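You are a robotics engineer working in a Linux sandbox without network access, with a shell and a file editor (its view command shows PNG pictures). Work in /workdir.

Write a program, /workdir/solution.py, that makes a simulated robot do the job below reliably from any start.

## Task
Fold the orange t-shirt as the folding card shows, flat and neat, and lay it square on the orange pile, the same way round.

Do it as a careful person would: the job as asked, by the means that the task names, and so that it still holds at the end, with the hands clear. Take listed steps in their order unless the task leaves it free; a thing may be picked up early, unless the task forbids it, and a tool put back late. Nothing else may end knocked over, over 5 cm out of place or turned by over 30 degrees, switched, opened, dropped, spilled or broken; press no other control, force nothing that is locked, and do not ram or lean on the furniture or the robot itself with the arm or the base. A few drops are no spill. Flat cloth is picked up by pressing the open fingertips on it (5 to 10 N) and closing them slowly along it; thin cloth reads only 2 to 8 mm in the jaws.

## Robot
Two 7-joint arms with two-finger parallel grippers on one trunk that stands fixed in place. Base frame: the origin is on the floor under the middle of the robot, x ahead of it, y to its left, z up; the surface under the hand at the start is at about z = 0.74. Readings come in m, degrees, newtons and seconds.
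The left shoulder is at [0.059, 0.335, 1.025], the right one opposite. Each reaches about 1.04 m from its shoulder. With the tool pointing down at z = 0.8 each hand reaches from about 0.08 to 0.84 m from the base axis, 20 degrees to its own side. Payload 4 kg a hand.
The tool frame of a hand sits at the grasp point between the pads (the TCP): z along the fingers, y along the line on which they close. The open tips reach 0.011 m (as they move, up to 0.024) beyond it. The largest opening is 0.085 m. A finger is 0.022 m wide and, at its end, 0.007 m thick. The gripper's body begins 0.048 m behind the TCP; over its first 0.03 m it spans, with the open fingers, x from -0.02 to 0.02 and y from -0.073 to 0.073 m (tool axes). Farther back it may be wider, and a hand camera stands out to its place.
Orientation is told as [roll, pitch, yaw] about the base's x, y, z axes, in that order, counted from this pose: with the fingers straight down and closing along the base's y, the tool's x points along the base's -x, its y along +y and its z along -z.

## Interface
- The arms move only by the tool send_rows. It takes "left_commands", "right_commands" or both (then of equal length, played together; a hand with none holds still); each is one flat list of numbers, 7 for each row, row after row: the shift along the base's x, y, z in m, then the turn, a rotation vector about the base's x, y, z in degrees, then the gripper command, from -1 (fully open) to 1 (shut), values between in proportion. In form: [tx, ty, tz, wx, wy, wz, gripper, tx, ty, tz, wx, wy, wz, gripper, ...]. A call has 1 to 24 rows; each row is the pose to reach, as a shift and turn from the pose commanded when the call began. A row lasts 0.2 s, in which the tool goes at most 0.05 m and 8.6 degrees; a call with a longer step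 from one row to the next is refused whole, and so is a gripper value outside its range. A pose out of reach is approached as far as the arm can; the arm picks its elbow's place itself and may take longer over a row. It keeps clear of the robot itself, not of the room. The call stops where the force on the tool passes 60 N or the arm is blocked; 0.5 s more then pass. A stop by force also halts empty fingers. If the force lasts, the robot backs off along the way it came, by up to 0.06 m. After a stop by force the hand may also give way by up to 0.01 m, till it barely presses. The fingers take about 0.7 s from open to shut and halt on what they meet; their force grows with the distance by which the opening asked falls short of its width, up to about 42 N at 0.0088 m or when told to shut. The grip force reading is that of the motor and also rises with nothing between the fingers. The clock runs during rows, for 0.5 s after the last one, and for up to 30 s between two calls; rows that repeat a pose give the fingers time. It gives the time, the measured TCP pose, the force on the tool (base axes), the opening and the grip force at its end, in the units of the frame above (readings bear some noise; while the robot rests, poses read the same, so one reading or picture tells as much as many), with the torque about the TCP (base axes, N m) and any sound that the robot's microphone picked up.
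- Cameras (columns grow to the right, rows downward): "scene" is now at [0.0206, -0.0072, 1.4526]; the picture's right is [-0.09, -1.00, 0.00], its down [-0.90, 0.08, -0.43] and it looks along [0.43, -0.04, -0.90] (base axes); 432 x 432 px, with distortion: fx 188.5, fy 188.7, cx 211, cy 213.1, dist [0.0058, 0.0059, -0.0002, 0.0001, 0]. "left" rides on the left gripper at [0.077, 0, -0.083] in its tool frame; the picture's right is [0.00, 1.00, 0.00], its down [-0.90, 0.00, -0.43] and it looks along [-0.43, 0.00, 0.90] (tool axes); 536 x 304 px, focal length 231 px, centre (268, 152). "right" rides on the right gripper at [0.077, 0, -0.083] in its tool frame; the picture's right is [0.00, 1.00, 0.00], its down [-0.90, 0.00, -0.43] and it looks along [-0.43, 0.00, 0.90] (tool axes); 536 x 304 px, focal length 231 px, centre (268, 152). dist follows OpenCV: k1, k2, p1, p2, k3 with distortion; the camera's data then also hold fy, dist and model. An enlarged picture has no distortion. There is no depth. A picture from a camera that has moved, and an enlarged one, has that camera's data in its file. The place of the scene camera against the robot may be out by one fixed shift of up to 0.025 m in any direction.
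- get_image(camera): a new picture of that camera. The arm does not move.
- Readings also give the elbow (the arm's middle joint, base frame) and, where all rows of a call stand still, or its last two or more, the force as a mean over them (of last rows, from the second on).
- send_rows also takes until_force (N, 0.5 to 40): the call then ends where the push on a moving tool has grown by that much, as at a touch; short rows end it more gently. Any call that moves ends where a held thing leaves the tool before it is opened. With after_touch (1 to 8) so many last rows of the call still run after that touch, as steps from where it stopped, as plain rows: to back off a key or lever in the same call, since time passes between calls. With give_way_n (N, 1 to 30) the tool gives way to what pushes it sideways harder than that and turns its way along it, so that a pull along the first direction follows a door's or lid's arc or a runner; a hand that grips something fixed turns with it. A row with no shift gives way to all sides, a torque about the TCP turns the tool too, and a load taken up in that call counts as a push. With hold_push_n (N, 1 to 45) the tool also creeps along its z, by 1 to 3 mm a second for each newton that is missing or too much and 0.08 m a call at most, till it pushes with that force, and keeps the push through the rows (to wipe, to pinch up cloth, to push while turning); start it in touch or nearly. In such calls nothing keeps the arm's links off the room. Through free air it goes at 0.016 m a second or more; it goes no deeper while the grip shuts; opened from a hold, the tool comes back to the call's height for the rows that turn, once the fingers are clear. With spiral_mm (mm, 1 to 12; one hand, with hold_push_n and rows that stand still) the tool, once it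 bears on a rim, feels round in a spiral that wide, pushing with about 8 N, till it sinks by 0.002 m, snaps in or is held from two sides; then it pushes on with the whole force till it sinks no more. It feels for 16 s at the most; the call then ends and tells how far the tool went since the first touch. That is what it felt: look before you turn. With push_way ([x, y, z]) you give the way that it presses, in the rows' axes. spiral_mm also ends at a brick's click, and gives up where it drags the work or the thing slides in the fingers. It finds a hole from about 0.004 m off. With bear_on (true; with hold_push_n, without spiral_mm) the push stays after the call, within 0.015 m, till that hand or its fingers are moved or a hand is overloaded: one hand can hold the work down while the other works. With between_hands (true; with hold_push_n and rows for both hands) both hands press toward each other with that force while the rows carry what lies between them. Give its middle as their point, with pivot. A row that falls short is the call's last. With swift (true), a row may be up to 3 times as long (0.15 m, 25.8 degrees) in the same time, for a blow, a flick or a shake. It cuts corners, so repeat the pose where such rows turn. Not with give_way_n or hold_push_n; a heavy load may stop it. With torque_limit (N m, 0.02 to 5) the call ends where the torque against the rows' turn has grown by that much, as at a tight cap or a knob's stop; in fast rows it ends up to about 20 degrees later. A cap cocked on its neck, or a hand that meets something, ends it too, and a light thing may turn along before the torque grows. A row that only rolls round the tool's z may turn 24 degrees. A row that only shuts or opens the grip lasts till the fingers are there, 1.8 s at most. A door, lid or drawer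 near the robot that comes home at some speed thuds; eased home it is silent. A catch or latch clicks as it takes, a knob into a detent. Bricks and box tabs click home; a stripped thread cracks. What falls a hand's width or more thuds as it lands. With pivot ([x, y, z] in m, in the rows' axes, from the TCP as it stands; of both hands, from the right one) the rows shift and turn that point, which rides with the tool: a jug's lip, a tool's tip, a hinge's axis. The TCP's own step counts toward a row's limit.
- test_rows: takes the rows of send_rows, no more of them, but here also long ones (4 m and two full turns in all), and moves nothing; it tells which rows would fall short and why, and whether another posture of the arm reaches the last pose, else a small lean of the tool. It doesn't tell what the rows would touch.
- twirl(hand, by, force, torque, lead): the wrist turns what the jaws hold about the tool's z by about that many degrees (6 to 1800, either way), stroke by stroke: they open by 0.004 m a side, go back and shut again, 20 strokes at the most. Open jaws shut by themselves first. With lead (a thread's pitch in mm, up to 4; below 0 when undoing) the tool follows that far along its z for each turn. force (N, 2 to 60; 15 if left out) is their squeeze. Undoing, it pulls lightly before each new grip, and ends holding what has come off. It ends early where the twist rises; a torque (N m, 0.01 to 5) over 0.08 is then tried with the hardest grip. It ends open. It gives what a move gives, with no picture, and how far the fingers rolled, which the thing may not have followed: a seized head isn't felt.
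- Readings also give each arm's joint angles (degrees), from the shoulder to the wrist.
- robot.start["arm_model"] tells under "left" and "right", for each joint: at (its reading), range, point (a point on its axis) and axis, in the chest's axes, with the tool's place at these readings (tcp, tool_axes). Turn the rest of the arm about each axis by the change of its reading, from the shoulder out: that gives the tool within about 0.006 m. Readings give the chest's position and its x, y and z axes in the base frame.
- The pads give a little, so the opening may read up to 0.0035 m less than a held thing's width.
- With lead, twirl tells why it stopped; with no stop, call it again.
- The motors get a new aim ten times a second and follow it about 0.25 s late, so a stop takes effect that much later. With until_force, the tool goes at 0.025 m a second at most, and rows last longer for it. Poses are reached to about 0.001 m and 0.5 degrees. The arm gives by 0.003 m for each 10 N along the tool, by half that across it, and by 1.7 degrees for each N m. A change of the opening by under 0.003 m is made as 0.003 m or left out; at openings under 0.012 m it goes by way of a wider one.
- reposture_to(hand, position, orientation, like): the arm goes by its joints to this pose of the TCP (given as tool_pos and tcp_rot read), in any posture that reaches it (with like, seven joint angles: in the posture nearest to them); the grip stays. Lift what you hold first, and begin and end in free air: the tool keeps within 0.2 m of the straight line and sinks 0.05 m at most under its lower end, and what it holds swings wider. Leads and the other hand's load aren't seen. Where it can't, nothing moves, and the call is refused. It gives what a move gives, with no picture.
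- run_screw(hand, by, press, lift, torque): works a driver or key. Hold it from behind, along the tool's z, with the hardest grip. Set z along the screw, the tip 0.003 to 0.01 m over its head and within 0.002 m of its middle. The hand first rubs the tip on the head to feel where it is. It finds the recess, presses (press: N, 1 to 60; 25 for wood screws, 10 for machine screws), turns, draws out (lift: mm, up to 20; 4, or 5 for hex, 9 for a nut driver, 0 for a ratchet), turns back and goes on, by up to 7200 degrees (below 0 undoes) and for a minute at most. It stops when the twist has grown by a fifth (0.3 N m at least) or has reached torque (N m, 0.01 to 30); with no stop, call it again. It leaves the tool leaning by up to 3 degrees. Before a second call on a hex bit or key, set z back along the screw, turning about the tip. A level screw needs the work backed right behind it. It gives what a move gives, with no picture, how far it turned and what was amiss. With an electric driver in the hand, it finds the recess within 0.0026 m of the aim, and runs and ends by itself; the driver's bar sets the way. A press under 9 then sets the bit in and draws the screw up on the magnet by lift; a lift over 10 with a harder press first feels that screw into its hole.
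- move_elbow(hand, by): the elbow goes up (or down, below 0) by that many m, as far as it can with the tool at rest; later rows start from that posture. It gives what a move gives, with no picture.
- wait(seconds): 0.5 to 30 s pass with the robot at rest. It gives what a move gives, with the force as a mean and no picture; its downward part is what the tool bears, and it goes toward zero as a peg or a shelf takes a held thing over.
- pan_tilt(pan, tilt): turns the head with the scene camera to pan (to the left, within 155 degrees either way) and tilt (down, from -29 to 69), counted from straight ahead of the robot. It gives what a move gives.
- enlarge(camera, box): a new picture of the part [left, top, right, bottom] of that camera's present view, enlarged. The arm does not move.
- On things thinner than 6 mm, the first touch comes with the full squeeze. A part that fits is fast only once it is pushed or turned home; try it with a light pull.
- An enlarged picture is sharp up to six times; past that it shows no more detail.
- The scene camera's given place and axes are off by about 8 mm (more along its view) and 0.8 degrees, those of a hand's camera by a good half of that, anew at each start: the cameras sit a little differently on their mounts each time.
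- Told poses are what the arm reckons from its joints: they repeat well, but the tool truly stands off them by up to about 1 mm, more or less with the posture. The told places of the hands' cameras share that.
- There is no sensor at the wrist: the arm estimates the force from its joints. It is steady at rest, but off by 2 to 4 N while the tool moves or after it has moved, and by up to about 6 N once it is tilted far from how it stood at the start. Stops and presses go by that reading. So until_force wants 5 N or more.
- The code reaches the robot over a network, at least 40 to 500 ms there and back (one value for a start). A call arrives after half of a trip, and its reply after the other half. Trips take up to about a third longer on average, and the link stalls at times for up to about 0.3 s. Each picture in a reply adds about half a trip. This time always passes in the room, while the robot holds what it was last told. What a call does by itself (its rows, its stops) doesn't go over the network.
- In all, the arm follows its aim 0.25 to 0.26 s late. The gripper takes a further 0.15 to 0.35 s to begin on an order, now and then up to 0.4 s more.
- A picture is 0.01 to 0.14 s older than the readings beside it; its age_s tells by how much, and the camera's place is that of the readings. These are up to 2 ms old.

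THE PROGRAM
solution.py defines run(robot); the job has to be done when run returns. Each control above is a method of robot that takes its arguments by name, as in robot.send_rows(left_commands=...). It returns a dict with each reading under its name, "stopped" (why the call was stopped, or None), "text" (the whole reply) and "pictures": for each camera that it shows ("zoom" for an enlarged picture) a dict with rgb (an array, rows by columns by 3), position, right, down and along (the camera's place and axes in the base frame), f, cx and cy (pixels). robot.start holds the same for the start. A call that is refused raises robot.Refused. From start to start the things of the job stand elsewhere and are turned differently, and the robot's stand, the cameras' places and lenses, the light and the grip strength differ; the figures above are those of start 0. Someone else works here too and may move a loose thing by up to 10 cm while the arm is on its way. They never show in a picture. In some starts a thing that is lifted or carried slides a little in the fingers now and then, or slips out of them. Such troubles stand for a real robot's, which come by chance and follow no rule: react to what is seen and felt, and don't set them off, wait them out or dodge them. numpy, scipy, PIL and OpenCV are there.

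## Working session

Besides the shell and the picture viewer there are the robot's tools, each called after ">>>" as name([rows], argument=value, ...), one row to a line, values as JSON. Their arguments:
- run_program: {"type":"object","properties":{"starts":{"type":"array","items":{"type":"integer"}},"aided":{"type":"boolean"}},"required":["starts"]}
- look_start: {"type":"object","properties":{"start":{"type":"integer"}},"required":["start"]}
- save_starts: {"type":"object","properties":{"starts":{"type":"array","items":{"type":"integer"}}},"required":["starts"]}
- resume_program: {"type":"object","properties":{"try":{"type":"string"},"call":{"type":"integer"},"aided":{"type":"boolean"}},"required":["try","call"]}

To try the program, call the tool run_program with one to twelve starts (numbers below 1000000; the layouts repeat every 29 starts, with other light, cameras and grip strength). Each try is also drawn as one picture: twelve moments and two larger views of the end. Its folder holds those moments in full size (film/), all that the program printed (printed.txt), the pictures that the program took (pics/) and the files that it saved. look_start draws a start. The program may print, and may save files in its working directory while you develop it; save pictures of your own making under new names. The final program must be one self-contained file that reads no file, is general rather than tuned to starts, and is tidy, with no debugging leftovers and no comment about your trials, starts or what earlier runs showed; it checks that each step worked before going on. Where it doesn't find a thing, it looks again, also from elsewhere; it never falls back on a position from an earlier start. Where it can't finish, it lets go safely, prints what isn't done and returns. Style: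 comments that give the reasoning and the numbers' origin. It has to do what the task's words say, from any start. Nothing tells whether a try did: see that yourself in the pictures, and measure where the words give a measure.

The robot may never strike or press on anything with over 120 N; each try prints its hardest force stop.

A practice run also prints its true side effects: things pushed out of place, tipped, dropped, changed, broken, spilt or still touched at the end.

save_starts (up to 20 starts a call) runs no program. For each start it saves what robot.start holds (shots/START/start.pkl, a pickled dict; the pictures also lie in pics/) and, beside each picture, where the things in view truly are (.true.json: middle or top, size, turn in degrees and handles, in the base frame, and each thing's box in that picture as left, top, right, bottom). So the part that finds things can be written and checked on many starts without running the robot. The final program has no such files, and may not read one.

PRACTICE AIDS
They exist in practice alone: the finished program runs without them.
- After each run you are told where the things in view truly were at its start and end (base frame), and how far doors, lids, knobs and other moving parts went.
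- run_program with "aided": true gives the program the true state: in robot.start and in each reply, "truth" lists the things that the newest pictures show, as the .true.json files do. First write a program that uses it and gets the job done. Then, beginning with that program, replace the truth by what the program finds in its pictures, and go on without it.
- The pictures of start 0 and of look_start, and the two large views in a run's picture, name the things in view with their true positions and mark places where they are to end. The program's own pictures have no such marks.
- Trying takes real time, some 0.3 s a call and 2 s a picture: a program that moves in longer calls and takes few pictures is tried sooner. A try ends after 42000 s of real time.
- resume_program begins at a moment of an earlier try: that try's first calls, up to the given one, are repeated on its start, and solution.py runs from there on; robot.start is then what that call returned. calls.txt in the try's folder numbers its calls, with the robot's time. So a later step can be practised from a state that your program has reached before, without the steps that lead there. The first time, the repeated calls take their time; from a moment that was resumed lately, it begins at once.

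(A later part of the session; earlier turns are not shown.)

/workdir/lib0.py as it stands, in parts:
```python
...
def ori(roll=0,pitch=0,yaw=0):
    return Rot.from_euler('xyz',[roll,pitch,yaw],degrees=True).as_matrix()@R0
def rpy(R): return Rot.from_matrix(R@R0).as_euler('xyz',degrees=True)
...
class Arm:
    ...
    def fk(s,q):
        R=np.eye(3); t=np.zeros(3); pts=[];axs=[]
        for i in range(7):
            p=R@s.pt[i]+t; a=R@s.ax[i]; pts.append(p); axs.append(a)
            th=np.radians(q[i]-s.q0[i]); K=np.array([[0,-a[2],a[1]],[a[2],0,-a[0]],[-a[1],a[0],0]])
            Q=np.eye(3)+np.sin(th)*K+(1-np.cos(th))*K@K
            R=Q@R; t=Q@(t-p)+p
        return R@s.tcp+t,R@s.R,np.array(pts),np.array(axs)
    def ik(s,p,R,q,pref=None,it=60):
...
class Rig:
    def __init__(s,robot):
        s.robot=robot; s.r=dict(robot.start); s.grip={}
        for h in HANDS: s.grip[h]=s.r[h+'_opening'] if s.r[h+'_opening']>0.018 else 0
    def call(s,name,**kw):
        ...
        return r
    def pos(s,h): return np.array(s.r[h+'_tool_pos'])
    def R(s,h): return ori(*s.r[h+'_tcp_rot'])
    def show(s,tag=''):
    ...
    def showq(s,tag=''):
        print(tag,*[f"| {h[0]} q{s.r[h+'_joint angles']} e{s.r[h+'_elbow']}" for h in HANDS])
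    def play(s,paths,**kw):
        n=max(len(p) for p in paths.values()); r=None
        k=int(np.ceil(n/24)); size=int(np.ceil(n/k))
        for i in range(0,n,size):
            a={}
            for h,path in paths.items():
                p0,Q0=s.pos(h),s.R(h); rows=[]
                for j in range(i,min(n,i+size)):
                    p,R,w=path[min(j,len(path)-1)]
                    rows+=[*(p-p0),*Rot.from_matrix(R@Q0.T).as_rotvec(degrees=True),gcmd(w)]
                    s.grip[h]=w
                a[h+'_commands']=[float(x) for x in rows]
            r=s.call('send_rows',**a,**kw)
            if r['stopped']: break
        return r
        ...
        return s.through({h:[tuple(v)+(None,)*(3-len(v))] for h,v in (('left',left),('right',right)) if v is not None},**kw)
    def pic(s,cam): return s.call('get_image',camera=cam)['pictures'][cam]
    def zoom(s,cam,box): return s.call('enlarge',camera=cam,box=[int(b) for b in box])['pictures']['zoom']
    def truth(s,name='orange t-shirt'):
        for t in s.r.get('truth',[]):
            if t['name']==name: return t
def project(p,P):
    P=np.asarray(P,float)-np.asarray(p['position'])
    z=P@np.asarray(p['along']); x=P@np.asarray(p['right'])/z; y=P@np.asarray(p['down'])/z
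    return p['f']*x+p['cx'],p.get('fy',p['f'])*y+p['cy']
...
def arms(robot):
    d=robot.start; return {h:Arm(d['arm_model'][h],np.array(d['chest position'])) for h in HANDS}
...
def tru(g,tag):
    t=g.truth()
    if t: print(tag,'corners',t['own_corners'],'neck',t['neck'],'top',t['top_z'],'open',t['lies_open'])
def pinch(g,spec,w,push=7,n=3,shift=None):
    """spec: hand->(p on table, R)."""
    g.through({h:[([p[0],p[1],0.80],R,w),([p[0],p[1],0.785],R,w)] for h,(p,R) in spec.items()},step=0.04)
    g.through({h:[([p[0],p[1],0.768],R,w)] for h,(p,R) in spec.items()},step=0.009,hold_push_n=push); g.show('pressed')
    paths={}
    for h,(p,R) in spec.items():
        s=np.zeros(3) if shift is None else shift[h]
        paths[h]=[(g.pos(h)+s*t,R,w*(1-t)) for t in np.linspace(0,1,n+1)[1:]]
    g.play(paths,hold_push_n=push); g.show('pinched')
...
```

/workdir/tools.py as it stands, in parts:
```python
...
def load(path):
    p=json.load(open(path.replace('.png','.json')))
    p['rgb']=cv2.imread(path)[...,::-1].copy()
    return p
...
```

```bash
cd /workdir && cat > sol.py <<'E'
"""Fold the orange t-shirt as its card shows and lay it on the orange pile."""
from collections import namedtuple

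import cv2
import numpy as np
from scipy.ndimage import map_coordinates
from scipy.spatial.transform import Rotation

HANDS = ("left", "right")
SIDE = {"left": 1, "right": -1}
AHEAD, LEFT, UP = np.eye(3)
FINGERS_DOWN = np.diag([-1.0, 1.0, -1.0])

TABLE = 0.74
TIP = 0.024
WRIST = 0.334
NEAREST, FARTHEST = 0.265, 0.715

HALF_SHIRT = np.array([(0, 0), (0, 0.166), (0.258, 0.167), (0.248, 0.203), (0.337, 0.258),
                       (0.349, 0.245), (0.395, 0.165), (0.433, 0.072), (0.448, 0.054),
                       (0.438, 0.04), (0.433, 0)])
LENGTH = 0.448

Pose = namedtuple("Pose", "tip R opening")
Grip = namedtuple("Grip", "depth opening tilt thickness")

class P:
    flip_lat = 0.195
    flip_slack = 0.0
    flip_grip = Grip(0.018, 0.026, 2, 0.002)
    corner_grip = Grip(0.020, 0.026, 3, 0.002)
    cuff_grip = Grip(0.023, 0.031, 2, 0.002)
    hem_grip = Grip(0.024, 0.032, 5, 0.004)
    packet_grip = Grip(0.028, 0.038, 8, 0.008)
    other_arm = False
    lean = 30
    fold_hem = 0.080
    fold_top = 0.089
    hem_to = 0.41
    hem_lat = 0.058
    roll = 28


class Trouble(Exception):
    """The job cannot go on."""


def note(*a):
    pass


# ---------------------------------------------------------------- geometry

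def turn(axis, degrees):
    axis = np.asarray(axis, float)
    return Rotation.from_rotvec(axis / np.linalg.norm(axis) * np.radians(degrees)).as_matrix()


def upright(yaw):
    return turn(UP, yaw) @ FINGERS_DOWN


def closing_along(hand, way):
    home = -45 * SIDE[hand]
    yaw = np.degrees(np.arctan2(way[1], way[0])) - 90
    return upright(home + (yaw - home + 90) % 180 - 90)


class Frame:
    def __init__(self, origin, yaw):
        self.origin, self.yaw, self.R = np.array(origin, float), yaw, turn(UP, yaw)
        self.along, self.across = self.R[:, 0], self.R[:, 1]

    def at(self, along, across=0.0, up=0.0):
        return self.origin + np.stack(np.broadcast_arrays(along, across, up), -1) @ self.R.T

    def local(self, points):
        return (points - self.origin) @ self.R


def robust_fit(misfit, spread, scales):
    spread = np.asarray(spread, float)
    x = np.zeros(len(spread))
    for scale in scales:
        for _ in range(5):
            r = misfit(x)
            slope = np.stack([(misfit(x + 0.02 * d) - r) / 0.02 for d in np.diag(spread)], 1)
            weight = 100 / len(r) / (scale ** 2 + r ** 2)
            weighted = slope.T * weight
            x = x - spread * np.linalg.solve(weighted @ slope + np.eye(len(x)), weighted @ r + x / spread)
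    return x


# ------------------------------------------------------------------ seeing

class View:
    def __init__(self, picture):
        self.rgb = picture["rgb"]
        self.place = np.array(picture["position"], float)
        self.axes = np.array([picture[k] for k in ("right", "down", "along")], float)
        self.focal = np.array([picture["f"], picture.get("fy", picture["f"])])
        self.centre = np.array([picture["cx"], picture["cy"]])

    def corrected(self, error):
        view = object.__new__(View)
        view.__dict__.update(self.__dict__)
        view.place = self.place + error[:3] @ self.axes
        view.axes = Rotation.from_rotvec(error[3:]).as_matrix() @ self.axes
        return view

    def pixels(self, points):
        seen = (points - self.place) @ self.axes.T
        return seen[..., :2] / np.maximum(seen[..., 2:], 1e-3) * self.focal + self.centre

    def points(self, pixels, z):
        flat = (pixels - self.centre) / self.focal
        rays = flat @ self.axes[:2] + self.axes[2]
        return self.place + rays * ((z - self.place[2]) / rays[..., 2:])


def is_orange(rgb):
    r, g, b = np.moveaxis(rgb.astype(np.float32), -1, 0)
    return (r - b > 0.47 * r) & (g - b < 0.52 * (r - b)) & (r > 25)


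def is_yellow(rgb):
    r, g, b = np.moveaxis(rgb.astype(np.float32), -1, 0)
    return (r - b > 0.5 * r) & (g - b > 0.68 * (r - b)) & (r > 60)


class Plan:
    CELL = 0.001

    def __init__(self, view, middle, half, z):
        self.z = z
        self.corner = np.asarray(middle[:2]) - half
        cells = np.arange(0, 2 * half, self.CELL)
        x, y = np.meshgrid(self.corner[0] + cells, self.corner[1] + cells, indexing="ij")
        pixels = view.pixels(np.stack([x, y, np.full_like(x, z)], -1)).astype(np.float32)
        self.rgb = cv2.remap(cv2.GaussianBlur(view.rgb, (3, 3), 0.6), pixels, None, cv2.INTER_LINEAR)
        self.orange = cv2.morphologyEx(is_orange(self.rgb).astype(np.uint8), cv2.MORPH_OPEN, np.ones((3, 3)))

    def to_points(self, cells):
        flat = self.corner + np.asarray(cells) * self.CELL
        return np.concatenate([flat, np.full(flat.shape[:-1] + (1,), self.z)], -1)

    def things(self, least=0.015):
        found = []
        for line in cv2.findContours(self.orange, cv2.RETR_EXTERNAL, cv2.CHAIN_APPROX_NONE)[0]:
            if cv2.contourArea(line) * self.CELL ** 2 > least:
                found.append(Patch(self, cv2.drawContours(np.zeros_like(self.orange), [line], 0, 1, -1)))
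        return sorted(found, key=lambda patch: -patch.area)


class Patch:
    def __init__(self, plan, mask):
        self.plan, self.mask = plan, mask
        cells = np.argwhere(mask)
        self.area = len(cells) * plan.CELL ** 2
        self.middle = plan.to_points(cells.mean(0))
        line = max(cv2.findContours(mask, cv2.RETR_EXTERNAL, cv2.CHAIN_APPROX_NONE)[0], key=len)
        self.outline = plan.to_points(line[:, 0, ::-1])
        self.field = plan.CELL * (cv2.distanceTransform(1 - mask, cv2.DIST_L2, 5)
                                  - cv2.distanceTransform(mask, cv2.DIST_L2, 5))
        yellow = np.argwhere(is_yellow(plan.rgb) & (self.field < -0.005))
        self.print = plan.to_points(yellow.mean(0)) if len(yellow) * plan.CELL ** 2 > 0.0008 else None

    def outside(self, points):
        cells = (np.asarray(points)[..., :2] - self.plan.corner) / self.plan.CELL
        return map_coordinates(self.field, cells.reshape(-1, 2).T, order=1, mode="nearest").reshape(cells.shape[:-1])

    def reach(self, start, way):
        steps = np.arange(0, 0.5, 0.0005)
        return steps[np.argmax(self.outside(start + steps[:, None] * way) > 0)]


def shirt_outline(right=-1.0, left=1.0):
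    corners = np.vstack([HALF_SHIRT, HALF_SHIRT[-2::-1] * [1, -1]])
    run = np.r_[0, np.cumsum(np.linalg.norm(np.diff(corners, axis=0), axis=1))]
    along, across = (np.interp(np.arange(0, run[-1], 0.005), run, c) for c in corners.T)
    kept = (across > right) & (across < left)
    return along[kept], across[kept]


def fit_shirt(patch, yaw, right=-1.0, left=1.0):
    along, across = shirt_outline(right, left)
    middle = np.array([0.235, 0.3 * (across.min() + across.max()), 0])

    def frame(x):
        origin = patch.middle + [x[0], x[1], 0] - turn(UP, yaw + x[2]) @ middle
        return Frame([origin[0], origin[1], TABLE], yaw + x[2])

    return frame(robust_fit(lambda x: patch.outside(frame(x).at(along, across)),
                            [0.05, 0.05, 20], (0.03, 0.01, 0.004)))


def fit_strip(patch, yaw, span):
    frame = Frame([*patch.middle[:2], TABLE], yaw)
    for _ in range(3):
        along = np.linspace(-span, span, 15)
        left, right = (np.array([patch.reach(frame.at(s), side * frame.across) for s in along]) for side in (1, -1))
        slope, shift = np.polyfit(along, (left - right) / 2, 1)
        frame = Frame(frame.at(0, shift), frame.yaw + np.degrees(slope))
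    return frame, np.median(left + right)


# ------------------------------------------------------------------ moving

class Arm:
    def __init__(self, model, chest):
        self.angles = np.array(model["at"], float)
        self.points = np.array(model["point"]) + chest
        self.axes = np.array(model["axis"], float)
        self.limits = np.array(model["range"], float)
        self.tcp = np.array(model["tcp"]) + chest
        self.R = Rotation.from_matrix(np.array(model["tool_axes"]).T).as_matrix()
        self.shoulder = np.array([self.points[1][0], self.points[0][1], self.points[1][2]])

    def forward(self, angles):
        R, shift, points, axes = np.eye(3), np.zeros(3), [], []
        for point, axis, change in zip(self.points, self.axes, angles - self.angles):
            points.append(R @ point + shift)
            axes.append(R @ axis)
            step = turn(axes[-1], change)
            R, shift = step @ R, step @ (shift - points[-1]) + points[-1]
        return R @ self.tcp + shift, R @ self.R, np.array(points), np.array(axes)

    def posture(self, side, tcp, R):
        wrist = tcp - (WRIST - TIP) * R[:, 2] - self.shoulder
        heading = np.degrees(np.arctan2(wrist[1], wrist[0]))
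        results = []
        for roll in (-120, 0, 120):
            angles = np.array([-side * heading, 30, 0, 90, 0, 60, roll])
            for _ in range(30):
                at, axes_now, points, axes = self.forward(angles)
                error = np.r_[tcp - at, 0.3 * Rotation.from_matrix(R @ axes_now.T).as_rotvec()]
                jacobian = np.vstack([np.cross(axes, at - points).T, 0.3 * axes.T])
                jacobian[:, 2] = 0
                step = jacobian.T @ np.linalg.solve(jacobian @ jacobian.T + 1e-4 * np.eye(6), error)
                step *= 0.3 / max(0.3, np.abs(step).max())
                angles = np.clip(angles + np.degrees(step), *self.limits.T)
            results.append((np.linalg.norm(error), angles))
        return min(results, key=lambda result: result[0])[1]

    def strain(self, tip, R):
        distance = np.linalg.norm(tip - WRIST * R[:, 2] - self.shoulder)
        return max(NEAREST - distance, distance - FARTHEST, 0)

    def leant(self, tip, R, axis=None):
        if axis is None:
            axis = np.cross(R[:, 2], tip - self.shoulder)
        options = (turn(axis, degrees) @ R for degrees in sorted(range(-45, 46), key=abs))
        return min(options, key=lambda option: self.strain(tip, option))


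class Rig:
    def __init__(self, robot):
        self.robot, self.now = robot, dict(robot.start)
        chest = np.array(self.now["chest position"])
        self.arms = {hand: Arm(self.now["arm_model"][hand], chest) for hand in HANDS}
        self.asked = {hand: self.opening(hand) for hand in HANDS}
        self.errors = {camera: np.zeros(6) for camera in ("scene",) + HANDS}
        self.scene = None

    def call(self, name, **arguments):
        reply = getattr(self.robot, name)(**arguments)
        self.now.update(reply)
        return reply

    def opening(self, hand):
        return self.now[hand + "_opening"]

    def pose(self, hand):
        R = Rotation.from_euler("xyz", self.now[hand + "_tcp_rot"], degrees=True).as_matrix() @ FINGERS_DOWN
        return Pose(np.array(self.now[hand + "_tool_pos"]) + TIP * R[:, 2], R, self.asked[hand])

    def play(self, paths, **options):
        count = len(next(iter(paths.values())))
        for part in np.array_split(np.arange(count), -(-count // 24)):
            rows = {}
            for hand, path in paths.items():
                start, numbers = self.pose(hand), []
                for tip, R, opening in (path[i] for i in part):
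                    numbers += [*(tip - start.tip - TIP * (R[:, 2] - start.R[:, 2])),
                                *Rotation.from_matrix(R @ start.R.T).as_rotvec(degrees=True),
                                np.clip(1 - 2 * opening / 0.085, -1, 1)]
                    self.asked[hand] = opening
                rows[hand + "_commands"] = [float(number) for number in numbers]
            stopped = self.call("send_rows", **rows, **options)["stopped"]
            if stopped:
                raise Trouble(stopped)

    def move(self, *stops, step=0.04):
        last = {hand: self.pose(hand) for hand in stops[0]}
        paths = {hand: [] for hand in last}
        for stop in stops:
            stop = {hand: pose._replace(R=self.arms[hand].leant(pose.tip, pose.R)) for hand, pose in stop.items()}
            turns = {hand: Rotation.from_matrix(stop[hand].R @ last[hand].R.T) for hand in stop}
            rows = int(1 + max(max(np.linalg.norm(stop[hand].tip - last[hand].tip) / step,
                                   np.degrees(turns[hand].magnitude()) / 7.5) for hand in stop))
            for hand, (tip, R, opening) in last.items():
                for share in np.arange(1, rows + 1) / rows:
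                    paths[hand].append(Pose(tip + share * (stop[hand].tip - tip),
                                            Rotation.from_rotvec(share * turns[hand].as_rotvec()).as_matrix() @ R,
                                            stop[hand].opening))
            last = stop
        self.play(paths)

    def shift(self, hands, *offsets, opening=None):
        poses = {hand: self.pose(hand) for hand in hands}
        self.move(*({hand: Pose(tip + offset, R, asked if opening is None else opening)
                     for hand, (tip, R, asked) in poses.items()} for offset in offsets))

    def rest_pose(self, hand):
        return Pose(np.array([0.5, 0.3 * SIDE[hand], TABLE + 0.24]), upright(-90 * SIDE[hand]), 0.04)

    def straighten(self, hand):
        tip, R, _ = self.rest_pose(hand)
        tcp = tip - TIP * R[:, 2]
        angles = self.arms[hand].posture(SIDE[hand], tcp, R)
        if np.abs(angles - self.now[hand + "_joint angles"]).max() > 12:
            self.call("reposture_to", hand=hand, position=tcp.tolist(), like=angles.tolist(),
                      orientation=Rotation.from_matrix(R @ FINGERS_DOWN).as_euler("xyz", degrees=True).tolist())

    def rest(self):
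        away = [hand for hand in HANDS if np.linalg.norm(self.pose(hand).tip - self.rest_pose(hand).tip) > 0.01]
        if away:
            raised = {}
            for hand in away:
                tip, R, _ = self.pose(hand)
                raised[hand] = Pose(tip + UP * max(0, TABLE + 0.12 - tip[2]), R, 0.04)
            self.move(raised, {hand: self.rest_pose(hand) for hand in away})
            for hand in away:
                self.straighten(hand)

    def picture(self, camera):
        return View(self.call("get_image", camera=camera)["pictures"][camera])

    def zoom(self, middle, half):
        square = [[middle[0] + x, middle[1] + y, TABLE] for x in (-half, half) for y in (-half, half)]
        pixels = self.scene.pixels(np.array(square))
        box = np.r_[pixels.min(0), pixels.max(0)].clip(0, self.scene.rgb.shape[0])
        picture = self.call("enlarge", camera="scene", box=[int(edge) for edge in box])["pictures"]["zoom"]
        return View(picture).corrected(self.errors["scene"])


# ----------------------------------------------------------------- the job

class Job:
    def __init__(self, robot):
        self.rig = Rig(robot)

    def calibrate(self):
        rig = self.rig
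        rig.scene = View(rig.call("pan_tilt", pan=12, tilt=58).get("pictures", {}).get("scene")
                         or rig.call("get_image", camera="scene")["pictures"]["scene"])
        rig.shift(HANDS, np.zeros(3))
        things = Plan(rig.scene, (0.5, 0.1), 0.6, TABLE).things()
        self.middle, self.pile_middle = things[0].middle, things[1].middle
        sights = []
        for turned in (False, True):
            if turned:
                for hand in HANDS:
                    rig.straighten(hand)
            scene = rig.zoom(self.middle, 0.3)
            shirt = Plan(scene, self.middle, 0.36, TABLE + 0.002).things()[0]
            for index, hand in enumerate(HANDS):
                view = rig.picture(hand)
                plan = Plan(view, self.middle, 0.36, TABLE + 0.002)
                for patch in plan.things()[:1]:
                    rim = patch.outline[::6]
                    pixels = view.pixels(rim)
                    cells = np.round((rim[:, :2] - plan.corner) / plan.CELL).astype(int)
                    darkest = cv2.erode(plan.rgb[..., 0], np.ones((15, 15)))[tuple(cells.T)]
                    clear = darkest > 0.55 * np.median(plan.rgb[..., 0][patch.mask > 0])
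                    sights.append((scene, shirt, view, index + 1, pixels[clear]))

        def misfit(x):
            errors = x.reshape(3, 6)
            return np.concatenate([
                shirt.outside(scene.points(scene.corrected(errors[0]).pixels(
                    view.corrected(errors[index]).points(pixels, shirt.plan.z)), shirt.plan.z))
                for scene, shirt, view, index, pixels in sights])

        spread = [0.015] * 3 + [0.014] * 3 + ([0.004] * 3 + [0.008] * 3) * 2
        x = robust_fit(misfit, spread, (0.02, 0.008, 0.003, 0.0015))
        note("calibration", np.percentile(np.abs(misfit(x)), [50, 90]) * 1000)
        rig.errors = dict(zip(rig.errors, x.reshape(3, 6)))

    def look(self, height=0.002, half=0.3):
        self.rig.rest()
        things = Plan(self.rig.zoom(self.middle, half), self.middle, half + 0.06, TABLE + height).things()
        patch = min(things, key=lambda thing: np.linalg.norm(thing.middle - self.middle))
        self.middle = patch.middle
        return patch

    def bite(self, hand, edge, inward, grip, roll=0):
        R = turn(np.cross(inward, UP), grip.tilt) @ closing_along(hand, inward)
        tip = edge + inward * (grip.depth - grip.opening / 2)
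        R = self.rig.arms[hand].leant(tip, turn(R[:, 1], -roll) @ R, R[:, 1])
        slope = np.sin(np.radians(grip.tilt))
        tip[2] = (TABLE + max(grip.thickness - grip.opening / 2 * slope, (grip.opening / 2 + 0.005) * slope)
                  + 0.011 * abs(R[2, 0]) - 0.03 * max(0, grip.opening - 0.02))
        return Pose(tip, R, grip.opening)

    def pinch(self, bites):
        rig = self.rig

        def above(height):
            return {hand: pose._replace(tip=pose.tip + UP * height) for hand, pose in bites.items()}

        rig.move(above(0.08))
        rig.move(*(above(height) for height in (0.035, 0.012, 0.003, -0.0012)))
        rig.play({hand: [rig.pose(hand)._replace(opening=opening)
                         for opening in (pose.opening, pose.opening, max(0.013, pose.opening / 2), 0)]
                  for hand, pose in bites.items()}, hold_push_n=6)
        note("pinch", [rig.opening(hand) * 1000 for hand in bites])
        return all(rig.opening(hand) > 0.0012 for hand in bites)

    def take(self, find):
        for attempt in range(3):
            bites, found = find()
            if self.pinch(bites):
                return found
            self.rig.shift(bites, np.zeros(3), opening=0.03)
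        raise Trouble("the cloth would not stay in the fingers")

    def let_go(self, hands, onward, opening=0.03):
        self.rig.shift(hands, np.zeros(3), opening=opening)
        self.rig.shift(hands, onward + UP * 0.004, onward * 1.3 + UP * 0.03)

    def turn_face_down(self):
        rig = self.rig
        lat, grip = P.flip_lat, P.flip_grip

        def find():
            patch = self.look()
            shirt = fit_shirt(patch, 0)
            note("shirt", shirt.origin[:2], shirt.yaw)
            tops = {hand: 0.3 + patch.reach(shirt.at(0.3, SIDE[hand] * lat), shirt.along) for hand in HANDS}
            return ({hand: self.bite(hand, shirt.at(tops[hand], SIDE[hand] * lat), -shirt.along, grip)
                     for hand in HANDS}, (shirt, np.mean(list(tops.values())) - grip.depth))

        shirt, drop = self.take(find)
        x0, y0 = shirt.origin[0], shirt.at(drop)[1]
        hem = x0 + 0.43
        y1 = min(0.0, self.pile_right - 0.295)

        def held(x, z, pitch, share=1.0):
            frame = Frame([x, y0 + share * (y1 - y0), TABLE + z], shirt.yaw * (1 - share))
            return {hand: Pose(frame.at(0, SIDE[hand] * (lat - share * P.flip_slack / 2)),
                               turn(LEFT, -pitch) @ upright(frame.yaw - 90 * SIDE[hand]), 0) for hand in HANDS}

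        rig.move(held(x0 + drop - 0.015, 0.066, 0, 0.1), held(x0 + 0.305, 0.236, 10, 0.4),
                 held(x0 + 0.34, drop + 0.02, 25, 0.8), held(hem + 0.025, drop + 0.02, 30))
        note("up")
        end = hem - drop
        rig.move(held(hem - 0.005, drop - 0.035, 30), held(hem - 0.115, drop - 0.14, 30),
                 held(end + 0.105, 0.106, 15), held(end + 0.03, 0.036, 5), held(end, 0.011, 0), step=0.035)
        self.let_go(HANDS, -AHEAD * 0.012, 0.035)
        self.middle = np.array([hem - 0.235, y1, TABLE])
        self.yaw = 180.0

    def open_collar(self):
        rig = self.rig
        for attempt in range(3):
            patch = self.look()
            shirt = fit_shirt(patch, self.yaw)
            along, across = shirt_outline(-0.11, 0.11)
            missing = patch.outside(shirt.at(along, across))[along > 0.3].max()
            everywhere = np.abs(patch.outside(shirt.at(*shirt_outline())))
            note("flipped", shirt.origin[:2], shirt.yaw, "collar", missing * 1000, "rest", np.percentile(everywhere, [50, 90, 100]) * 1000)
            if missing < 0.008 or attempt == 2:
                return

            def sweep(along, up):
                return {hand: Pose(shirt.at(along, -SIDE[hand] * 0.06, up),
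                                   closing_along(hand, shirt.along), 0) for hand in HANDS}

            start = LENGTH - 2 * missing - 0.04
            rig.move(sweep(start, 0.06), sweep(start, 0.015), sweep(start + 0.01, 0.0055))
            rig.move(sweep(LENGTH + 0.01, 0.0055), sweep(LENGTH + 0.015, 0.03), step=0.02)

    def fold_in(self, side, along, grip, fold, kept):
        rig = self.rig
        own = "left" if side < 0 else "right"
        hand = own if not P.other_arm else {"left": "right", "right": "left"}[own]

        def find():
            patch = self.look()
            shirt = fit_shirt(patch, self.yaw, *kept)
            edge = patch.reach(shirt.at(along), side * shirt.across)
            note("edge", edge, shirt.origin[:2], shirt.yaw)
            return {hand: self.bite(hand, shirt.at(along, side * edge), -side * shirt.across, grip)}, (shirt, edge)

        shirt, edge = self.take(find)
        self.yaw = shirt.yaw
        start = rig.pose(hand)
        radius = edge - grip.depth - fold - 0.0025
        lean = P.lean * P.other_arm
        path = []
        for share in np.linspace(0.1, 1, 10 if radius > 0.1 else 7):
            tip = shirt.at(along, side * (edge - grip.depth + grip.opening / 2 - radius * (1 - np.cos(np.pi * share))),
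                           0.7 * radius * np.sin(np.pi * share) + 0.002 + 0.012 * share)
            path.append({hand: Pose(tip, turn(shirt.along, side * lean * share) @ start.R, 0)})
        rig.move(*path)
        self.let_go([hand], -side * shirt.across * 0.018)

    def fold_sides(self):
        kept = [-1.0, 1.0]
        for side in (1, -1):
            self.fold_in(side, 0.018, P.corner_grip, P.fold_hem, kept)
            self.fold_in(side, 0.333, P.cuff_grip, P.fold_top, kept)
            kept[side > 0] = side * 0.075

    def fold_hem(self):
        rig = self.rig
        lat, grip = P.hem_lat, P.hem_grip

        def find():
            patch = self.look(0.006, 0.26)
            strip, width = fit_strip(patch, self.yaw, 0.17)
            hems = {hand: patch.reach(strip.at(0, -SIDE[hand] * lat), -strip.along) for hand in HANDS}
            collar = strip.local(patch.outline)[:, 0].max()
            note("strip", [patch.reach(strip.at(s), strip.across) + patch.reach(strip.at(s), -strip.across) for s in (-0.19, -0.1, 0, 0.1, 0.18)], list(hems.values()), collar, strip.yaw)
            return ({hand: self.bite(hand, strip.at(-hems[hand], -SIDE[hand] * lat), strip.along, grip)
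                     for hand in HANDS}, (strip, collar))

        strip, collar = self.take(find)
        self.yaw = strip.yaw
        starts = {hand: rig.pose(hand) for hand in HANDS}
        first = np.mean([strip.local(pose.tip)[0] for pose in starts.values()])
        last = collar - grip.opening / 2 - (LENGTH - P.hem_to) - grip.depth
        radius = (last - first) / 2
        rig.move(*({hand: Pose(strip.at(first + radius * (1 - np.cos(np.pi * share)), -SIDE[hand] * lat,
                                        0.65 * radius * np.sin(np.pi * share) + 0.004 + 0.02 * share),
                               closing_along(hand, strip.along), 0) for hand in HANDS}
                   for share in np.linspace(0.08, 1, 14)), step=0.045)
        self.let_go(HANDS, strip.along * 0.018, 0.035)
        self.middle = strip.at(collar - 0.12)

    def turn_onto_pile(self):
        rig = self.rig
        lat, grip = 0.06, P.packet_grip

        def find():
            patch = self.look(0.011, 0.17)
            packet, width = fit_strip(patch, self.yaw, 0.07)
            folds = {hand: patch.reach(packet.at(0, -SIDE[hand] * lat), -packet.along) for hand in HANDS}
            length = packet.local(patch.outline)[:, 0].max() + np.mean(list(folds.values()))
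            note("packet", width, length, list(folds.values()), packet.yaw)
            return ({hand: self.bite(hand, packet.at(-folds[hand], -SIDE[hand] * lat), packet.along, grip, P.roll)
                     for hand in HANDS}, (packet, length))

        packet, length = self.take(find)
        drop = length - grip.depth

        def held(frame, along, up, pitch):
            def poses(degrees):
                return {hand: Pose(frame.at(along, SIDE[hand] * lat, up), frame.R @ turn(LEFT, -degrees)
                                   @ turn(AHEAD, -SIDE[hand] * P.roll) @ upright(-90 * SIDE[hand]), 0) for hand in HANDS}
            return min((poses(degrees) for degrees in sorted(range(0, 81, 5), key=lambda d: abs(d - pitch))),
                       key=lambda option: sum(rig.arms[hand].strain(*option[hand][:2]) for hand in HANDS))

        origin = np.mean([rig.pose(hand).tip for hand in HANDS], 0)
        here = Frame([origin[0], origin[1], TABLE], packet.yaw - 180)
        pile, collar = self.find_pile()
        clear = drop + 0.035
        rig.move(held(here, -0.015, 0.05, 0), held(here, -0.04, 0.13, 0), held(here, -0.06, drop + 0.02, 10),
                 held(here, -0.04, pile.origin[2] - TABLE + clear, 25), step=0.035)
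        rig.move(held(pile, collar - 0.005, clear, 45))
        note("hang")
        end = collar - drop
        rig.move(held(pile, collar - 0.005, drop, 45), held(pile, collar - 0.04, drop - 0.035, 45),
                 held(pile, end + 0.065, 0.085, 30), held(pile, end + 0.015, 0.035, 20), held(pile, end, 0.016, 15), step=0.03)
        note("laid")
        rig.shift(HANDS, np.zeros(3), opening=0.035)
        rig.move({hand: pose._replace(tip=pose.tip - 0.05 * pose.R[:, 2] + UP * 0.01)
                  for hand, pose in ((hand, rig.pose(hand)) for hand in HANDS)})
        rig.rest()

    def do(self):
        self.calibrate()
        self.find_pile()
        self.turn_face_down()
        self.open_collar()
        self.fold_sides()
        self.fold_hem()
        self.turn_onto_pile()


def run(robot):
    Job(robot).do()
E
cat > dev.py <<'E'

# ---- practice overlay
import time, pickle
T0=time.time(); JOB=None; LOG=[]
def fmt(x):
    if isinstance(x,str): return x
    a=np.asarray(x,float)
    return ' '.join('%.3f'%v if abs(v)<1 else '%.1f'%v for v in a.ravel())
def note(*a):
    rig=JOB.rig; line=' '.join(fmt(x) for x in a); t=truth()
    if a[0]=='shirt' and t:
        c=np.array(t['own_corners']); d=c[0]-c[1]; line+=' | true '+fmt([*((c[0]+c[1])/2)[:2],np.degrees(np.arctan2(d[1],d[0]))-90])
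    LOG.append('[%d %.0f %.0f] %s'%(CALLS[0],rig.now['clock'],time.time()-T0,line)); open('log.txt','w').write('\n'.join(LOG)+'\n')
    if a[0]=='pinch':
        for h in HANDS:
            if rig.asked[h]==0: rig.picture(h)
    if a[0]=='up': rig.zoom(np.array([0.85,0,0]),0.45)
    if a[0] in('hang','laid'): rig.zoom(JOB.pile_middle+[0.08*(a[0]=='hang'),0,0],0.22)
def truth(name='orange t-shirt'):
    ts=[t for t in JOB.rig.now.get('truth',[]) if t['name']==name]
    return max(ts,key=lambda t:t['centre'][2]) if ts else None
CALLS=[0]; _call=Rig.call
def call(self,name,**k):
    CALLS[0]+=1; return _call(self,name,**k)
Rig.call=call
def find_pile(self):
    if not hasattr(self,'pile'):
        self.rig.zoom(self.pile_middle,0.2); t=truth('folded orange t-shirt'); self.rig.picture('left')
        self.pile=Frame([*t['centre'][:2],0.782],(t['yaw']+270)%360-180)
        self.pile_right=self.pile.at(np.array([-0.115,0.115]),-0.095)[:,1].min()
        pickle.dump(self.rig.errors,open('errors.pkl','wb'))
    return self.pile,0.1145
Job.find_pile=find_pile
PILES={(.463,.46):0,(.509,.36):1,(.49,.355):2,(.368,.358):3,(.377,.449):4,(.432,.456):5,(.386,.521):6,(.53,.421):7,(.495,.34):8,(.459,.366):9,(.469,.413):10,(.368,.364):11,(.521,.421):12,(.553,.465):13,(.483,.375):14,(.448,.452):15,(.529,.531):16,(.576,.392):17,(.461,.437):18,(.499,.422):19,(.354,.429):20,(.494,.409):21,(.451,.25):22,(.35,.382):23,(.48,.423):24,(.403,.428):25,(.508,.43):26,(.52,.449):27,(.446,.49):28}
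def run(robot):
    global JOB
    JOB=job=Job(robot); job.rig.call('pan_tilt',pan=12,tilt=58); job.rig.picture('scene')
    c=truth('folded orange t-shirt')['centre']; n=PILES[min(PILES,key=lambda k:np.hypot(k[0]-c[0],k[1]-c[1]))]
    for k,v in VARIANTS.get(n,{}).items(): setattr(P,k,v)
    try:
        job.do()
        job.rig.zoom(job.pile_middle,0.17)
        job.rig.move({'left':Pose(job.pile.at(0,0.03,0.2),upright(-90),0.085)}); job.rig.picture('left'); note('done')
    except Trouble as e:
        note('TROUBLE',str(e)); print(e); job.rig.zoom(np.array([0.5,0.1,0]),0.45)
E
cat > var.py <<'E'
E1=dict(corner_grip=Grip(0.020,0.026,3,0.002),cuff_grip=Grip(0.023,0.031,2,0.002),hem_grip=Grip(0.024,0.032,5,0.004))
E2=dict(corner_grip=Grip(0.027,0.021,0,0.002),cuff_grip=Grip(0.032,0.022,0,0.002),hem_grip=Grip(0.032,0.026,0,0.004))
E3=dict(corner_grip=Grip(0.022,0.025,4,0.002),cuff_grip=Grip(0.026,0.028,4,0.002),hem_grip=Grip(0.027,0.031,7,0.004))
VARIANTS={0:dict(E1,flip_lat=0.18),3:dict(E2,flip_lat=0.195),5:dict(E3,flip_lat=0.21),
 9:dict(E1,flip_lat=0.195,other_arm=True),12:dict(E2,flip_lat=0.21,other_arm=True),16:dict(E3,flip_lat=0.18,other_arm=True),
 18:dict(E1,flip_lat=0.225),20:dict(E2,flip_lat=0.185,flip_slack=0.02),22:dict(E3,flip_lat=0.20,flip_slack=0.02),
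 26:dict(E3,flip_lat=0.188,other_arm=True)}
E
cat > fake.py <<'E'
"""kinematic stand-in for the robot with a painted world, to catch slips of the pen and reach problems before a slow run"""
import pickle,json,sys,numpy as np,cv2
from lib0 import Arm,arms,ori,rpy,Rot,HANDS
import tools
def segdist(a0,a1,b0,b1):
    t=np.linspace(0,1,9)[:,None]; A=a0+(a1-a0)*t; B=b0+(b1-b0)*t
    return np.linalg.norm(A[:,None]-B[None],axis=2).min()
class Fake:
    class Refused(Exception): pass
    def __init__(s,n,S,dp=(0,0,0)):
        s.S=S; s.start=pickle.load(open(f'shots/{n}/start.pkl','rb')); T=json.load(open(f'shots/{n}/pics/000_scene.true.json'))['things']; s.start['truth']=T
        s.A=arms(s); s.q={h:s.A[h].q0.copy() for h in HANDS}; s.t=0; s.w={h:.085 for h in HANDS}; s.miny=0; s.gap=9; s.pinches=0; s.bad=[]; s.j7=0; s.minx=9
        sh=[t for t in T if t['name']=='orange t-shirt'][0]; nk=np.array(sh['neck']); c=np.array(sh['own_corners']); u=nk-np.array(sh['centre']); yaw=np.degrees(np.arctan2(u[1],u[0]))
        s.sh=S.Frame([*(nk-0.433*u/np.linalg.norm(u))[:2],0.742],yaw); s.clip=[-1,1,0]; s.up=True
        for t in T:
            if t['name'].startswith('folded'): t['centre'][0]+=dp[0]; t['centre'][1]+=dp[1]; t['yaw']+=dp[2]
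        p=max([t for t in T if t['name'].startswith('folded')],key=lambda t:t['centre'][2]); s.pile=S.Frame([*p['centre'][:2],0.782],(p['yaw']+270)%360-180)
        s.cam=dict(position=[0.02,0,1.45],f=190.,cx=216.,cy=216.); R=Rot.from_euler('ZY',[12,58],degrees=True).as_matrix(); s.cam.update(right=-R[:,1],down=-R[:,2],along=R[:,0]); s.onpile=False
    def paint(s,c,shape):
        im=np.full(shape+(3,),175,'u1'); S=s.S
        def poly(P,col):
            u,v=tools.project(c,P); cv2.fillPoly(im,[(np.c_[u,v]*16).astype('i4')],col,cv2.LINE_AA,4)
        a=np.linspace(0,6.28,30)
        for z in np.linspace(-0.04,0,9): poly(s.pile.at(np.array([-1,1,1,-1])*0.1145,np.array([-1,-1,1,1])*0.0945,z),(170,92,38))
        poly(s.pile.at(-0.03+0.04*np.cos(a),0.04*np.sin(a)),(215,185,25))
        if not s.onpile:
            al,ac=S.shirt_outline(); poly(s.sh.at(np.maximum(al,s.clip[2]),np.clip(ac,*s.clip[:2])),(170,92,38))
            if s.up: poly(s.sh.at(0.3+0.04*np.cos(a),0.04*np.sin(a)),(215,185,25))
        return dict(c,rgb=im)
    def rd(s):
        r={'clock':s.t,'stopped':None,'text':'','pictures':{}}
        for h in HANDS:
            p,R,pts,_=s.A[h].fk(s.q[h]); r[h+'_tool_pos']=p.round(4).tolist(); r[h+'_tcp_rot']=rpy(R).round(1).tolist(); r[h+'_joint angles']=s.q[h].round(1).tolist(); r[h+'_elbow']=pts[3].round(3).tolist(); r[h+'_force']=[0,0,0]; r[h+'_opening']=round(max(s.w[h],0.004),4)
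        return r
    def send_rows(s,**kw):
        hs=[h for h in HANDS if h+'_commands' in kw]; rows={h:np.array(kw[h+'_commands']).reshape(-1,7) for h in hs}; P0={h:s.A[h].fk(s.q[h]) for h in hs}; last={h:np.zeros(7) for h in hs}; worst=dict.fromkeys(hs,0)
        for i in range(len(rows[hs[0]])):
            assert i<24
            for h in hs:
                r=rows[h][i]; assert np.linalg.norm(r[:3]-last[h][:3])<=0.05,r
                assert np.degrees((Rot.from_rotvec(r[3:6],degrees=True)*Rot.from_rotvec(last[h][3:6],degrees=True).inv()).magnitude())<=8.6
                last[h]=r; s.q[h],e=s.A[h].ik(P0[h][0]+r[:3],Rot.from_rotvec(r[3:6],degrees=True).as_matrix()@P0[h][1],s.q[h],it=5); worst[h]=max(worst[h],e); s.j7=max(s.j7,abs(s.q[h][6]))
            L={}
            for h in HANDS:
                p,R,pts,_=s.A[h].fk(s.q[h]); L[h]=[pts[1],pts[3],pts[5],p-R[:,2]*0.09]; s.miny=min(s.miny,pts[:,1].min(),(p+R@[0.09,0,-0.083])[1]+0.04)
            s.gap=min(s.gap,*(segdist(L['left'][a],L['left'][a+1],L['right'][b],L['right'][b+1]) for a in range(3) for b in range(3)))
        for h in hs:
            if worst[h]>0.002: s.bad.append('%s@%d:%.3f q%s'%(h[0],s.pinches,worst[h],s.q[h].round().astype(int)))
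        was=s.w[hs[0]]
        for h in hs: s.w[h]=(1-rows[h][-1][6])*0.0425
        if 'hold_push_n' in kw and s.w[hs[0]]==0: s.pinches+=1; s.held=True
        if getattr(s,'held',0) and s.w[hs[0]]>0:
            s.held=False; k=s.pinches
            if len(hs)==2 and s.up:
                m=np.mean([s.A[h].fk(s.q[h])[0] for h in HANDS],0); s.sh=s.S.Frame([m[0]+0.36,m[1],0.742],180); s.up=False
            elif len(hs)==1:
                p=s.sh.local(s.A[hs[0]].fk(s.q[hs[0]])[0])
                if p[0]>0.2: s.clip[int(p[1]<0)]=-np.sign(p[1])*0.09
            elif s.clip[2]==0: s.clip[2]=0.22
            else: s.onpile=True
        s.t+=0.2*len(rows[hs[0]])+0.7
        return s.rd()
    def reposture_to(s,hand,position,orientation,like):
        s.q[hand],e=s.A[hand].ik(np.array(position),ori(*orientation),like); s.t+=3
        if e>0.002: s.bad.append('repost')
        return s.rd()
    def wait(s,seconds): s.t+=seconds; return s.rd()
    def pan_tilt(s,pan,tilt): return s.rd()
    def get_image(s,camera):
        if camera=='scene': return dict(s.rd(),pictures={camera:s.paint(s.cam,(432,432))})
        p,R,_,_=s.A[camera].fk(s.q[camera]); c=dict(position=p+R@[0.077,0,-0.083],right=R[:,1],down=R@[-0.9028,0,-0.43],along=R@[-0.43,0,0.9028],f=231.,cx=268.,cy=152.)
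        return dict(s.rd(),pictures={camera:s.paint(c,(304,536))})
    def enlarge(s,camera,box):
        n=max(box[2]-box[0],box[3]-box[1]); k=432/n; c=dict(s.cam,f=190*k,cx=216-((box[0]+box[2])/2-216)*k,cy=216-((box[1]+box[3])/2-216)*k)
        return dict(s.rd(),pictures={'zoom':s.paint(c,(432,432))})
if __name__=='__main__':
    import importlib,solution
    for n in sys.argv[1:]:
        importlib.reload(solution); f=Fake(int(n),solution); solution.run(f); print(n,'miny %.3f gap %.3f j7 %.0f t %.0f pinches %d'%(f.miny,f.gap,f.j7,f.t,f.pinches),*f.bad,flush=True)
E
cat sol.py dev.py var.py > solution.py; time python3 fake.py 0; cat log.txt; python3 -c "
import pickle;d=pickle.load(open('shots/0/start.pkl','rb'));print(d['arm_model']['left']['point'],d['arm_model']['left']['range'])"
```

```text
0 miny -0.422 gap 0.074 j7 175 t 138 pinches 7 r@1:0.036 q[  23   58   26   51  -26   74 -175] r@1:0.015 q[  26   65   33   56  -36   67 -175] r@2:0.053 q[  39   75   60   39  -61   84 -175] r@2:0.026 q[  38   75   63   32  -63   89 -175] r@2:0.005 q[ 46  31  68  91 -29  78 -65] r@2:0.009 q[  26   22   18  125  -15   34 -175] r@3:0.023 q[  85   59   65  101  -64   63 -175] r@3:0.020 q[  88   61   72   97  -64   71 -175] r@3:0.015 q[ 46  31  67  91 -29  78 -65] l@3:0.036 q[  23   58   26   52  -26   74 -175] l@3:0.015 q[  26   65   34   56  -36   67 -175] l@4:0.052 q[  39   75   61   39  -61   84 -175] l@4:0.026 q[  38   75   64   33  -63   89 -175] l@4:0.005 q[ 47  31  69  91 -30  78 -64] l@4:0.012 q[  27   22   18  126  -16   34 -175] l@5:0.023 q[  85   60   66  101  -64   64 -175] l@5:0.020 q[  88   61   73   97  -64   72 -175] l@5:0.015 q[ 46  31  68  91 -29  78 -65] r@7:0.027 q[  84   67   53   29    2   66 -175] r@7:0.035 q[  92   81   76   35  -59   62 -175]
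[13 7 1] calibration 1.0 1.9
[16 7 1] shirt 0.292 0.024 3.1 | true 0.290 0.026 2.8
[19 12 1] pinch 4.0 4.0
[22 16 1] up
[28 24 1] flipped 0.713 0.001 180.2 collar 1.3 rest 1.1 1.8 2.5
[29 24 1] edge 0.167 0.713 0.001 180.2
[32 31 1] pinch 4.0
[39 41 1] edge 0.257 0.713 0.001 180.2
[42 48 1] pinch 4.0
[49 60 1] edge 0.166 0.713 0.002 180.3
[52 66 2] pinch 4.0
[59 76 2] edge 0.255 0.713 0.001 180.3
[62 83 2] pinch 4.0
[69 95 2] strip 0.179 0.180 0.180 0.180 0.180 0.218 0.216 0.227 180.4
[72 101 2] pinch 4.0 4.0
[79 109 2] packet 0.178 0.225 0.107 0.107 180.3
[82 115 2] pinch 4.0 4.0
[86 121 2] hang
[88 124 2] laid
[97 138 2] done
[[0.06, 0.33, -0.1284], [0.0595, 0.3353, 0.0], [0.1569, 0.3512, 0.1859], [0.2521, 0.3552, 0.3736], [0.4217, 0.2456, 0.3214], [0.5092, 0.1926, 0.294], [0.5087, 0.1923, 0.1265]] [[-175.0, 175.0], [-126.0, 126.0], [-175.0, 175.0], [2.0, 145.0], [-175.0, 175.0], [-117.0, 117.0], [-175.0, 175.0]]
real	0m3.060s
user	0m2.764s
sys	0m0.350s
```

```bash
cd /workdir && python3 - <<'E'
s=open('sol.py').read()
s=s.replace('''def closing_along(hand, way):
    home = -45 * SIDE[hand]
    yaw = np.degrees(np.arctan2(way[1], way[0])) - 90
    return upright(home + (yaw - home + 90) % 180 - 90)
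''','''def closing_along(way, about):
    yaw = np.degrees(np.arctan2(way[1], way[0])) - 90
    return upright(about + (yaw - about + 90) % 180 - 90)
''')
s=s.replace('upright(-90 * SIDE[hand]), 0.04)','upright(-135 * SIDE[hand]), 0.04)')
s=s.replace('''    def bite(self, hand, edge, inward, grip, roll=0):
        R = turn(np.cross(inward, UP), grip.tilt) @ closing_along(hand, inward)
''','''    def bite(self, hand, edge, inward, grip, yaw=None, roll=0):
        R = turn(np.cross(inward, UP), grip.tilt) @ closing_along(inward, -135 * SIDE[hand] if yaw is None else yaw)
''')
s=s.replace('closing_along(hand, shirt.along)','closing_along(shirt.along, -90 * SIDE[hand])').replace('closing_along(hand, strip.along)','closing_along(strip.along, -90 * SIDE[hand])')
s=s.replace('''        own = "left" if side < 0 else "right"
        hand = own if not P.other_arm else {"left": "right", "right": "left"}[own]
''','''        hand = "left" if side < 0 else "right"
''')
s=s.replace("-side * shirt.across, grip)}, (shirt, edge)","-side * shirt.across, grip, 180, -20 * (along < 0.1))}, (shirt, edge)")
s=s.replace("lean = P.lean * P.other_arm","lean = P.lean").replace("    other_arm = False\n","").replace("lean = 30","lean = 0")
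s=s.replace("packet.along, grip, P.roll)","packet.along, grip, -90, SIDE[hand] * P.roll)")
s=s.replace("@ turn(AHEAD, -SIDE[hand] * P.roll) @ upright(-90 * SIDE[hand]), 0)","@ turn(AHEAD, -SIDE[hand] * P.roll) @ upright(-90), 0)")
open('sol.py','w').write(s)
s=open('var.py').read().replace('other_arm=True','lean=28'); open('var.py','w').write(s)
E
cat sol.py dev.py var.py > solution.py; time python3 fake.py $(seq 0 28)
```

```text
0 miny -0.422 gap 0.059 j7 149 t 127 pinches 7
1 miny -0.465 gap 0.116 j7 143 t 136 pinches 7
2 miny -0.447 gap 0.116 j7 155 t 135 pinches 7
3 miny -0.474 gap 0.116 j7 146 t 131 pinches 7
4 miny -0.401 gap 0.085 j7 150 t 135 pinches 7
5 miny -0.375 gap 0.116 j7 156 t 125 pinches 7
6 miny -0.405 gap 0.113 j7 154 t 136 pinches 7
7 miny -0.474 gap 0.116 j7 151 t 129 pinches 7
8 miny -0.422 gap 0.116 j7 141 t 131 pinches 7
9 miny -0.405 gap 0.116 j7 147 t 136 pinches 7
10 miny -0.498 gap 0.116 j7 151 t 135 pinches 7
11 miny -0.423 gap 0.116 j7 144 t 135 pinches 7
12 miny -0.378 gap 0.116 j7 144 t 134 pinches 7
13 miny -0.407 gap 0.116 j7 142 t 137 pinches 7
14 miny -0.433 gap 0.116 j7 143 t 132 pinches 7
15 miny -0.436 gap 0.101 j7 141 t 132 pinches 7
16 miny -0.377 gap 0.116 j7 152 t 136 pinches 7
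17 miny -0.383 gap 0.116 j7 146 t 129 pinches 7
18 miny -0.378 gap 0.116 j7 143 t 129 pinches 7
19 miny -0.393 gap 0.116 j7 145 t 126 pinches 7
20 miny -0.450 gap 0.116 j7 150 t 134 pinches 7Traceback (most recent call last):
  File "/workdir/fake.py", line 79, in <module>
    importlib.reload(solution); f=Fake(int(n),solution); solution.run(f); print(n,'miny %.3f gap %.3f j7 %.0f t %.0f pinches %d'%(f.miny,f.gap,f.j7,f.t,f.pinches),*f.bad,flush=True)
                                                         ~~~~~~~~~~~~^^^
  File "/workdir/solution.py", line 631, in run
    job.do()
    ~~~~~~^^
  File "/workdir/solution.py", line 580, in do
    self.calibrate()
    ~~~~~~~~~~~~~~^^
  File "/workdir/solution.py", line 357, in calibrate
    self.middle, self.pile_middle = things[0].middle, things[1].middle
                                                      ~~~~~~^^^
IndexError: list index out of range

real	0m49.337s
user	0m46.217s
sys	0m3.511s
```

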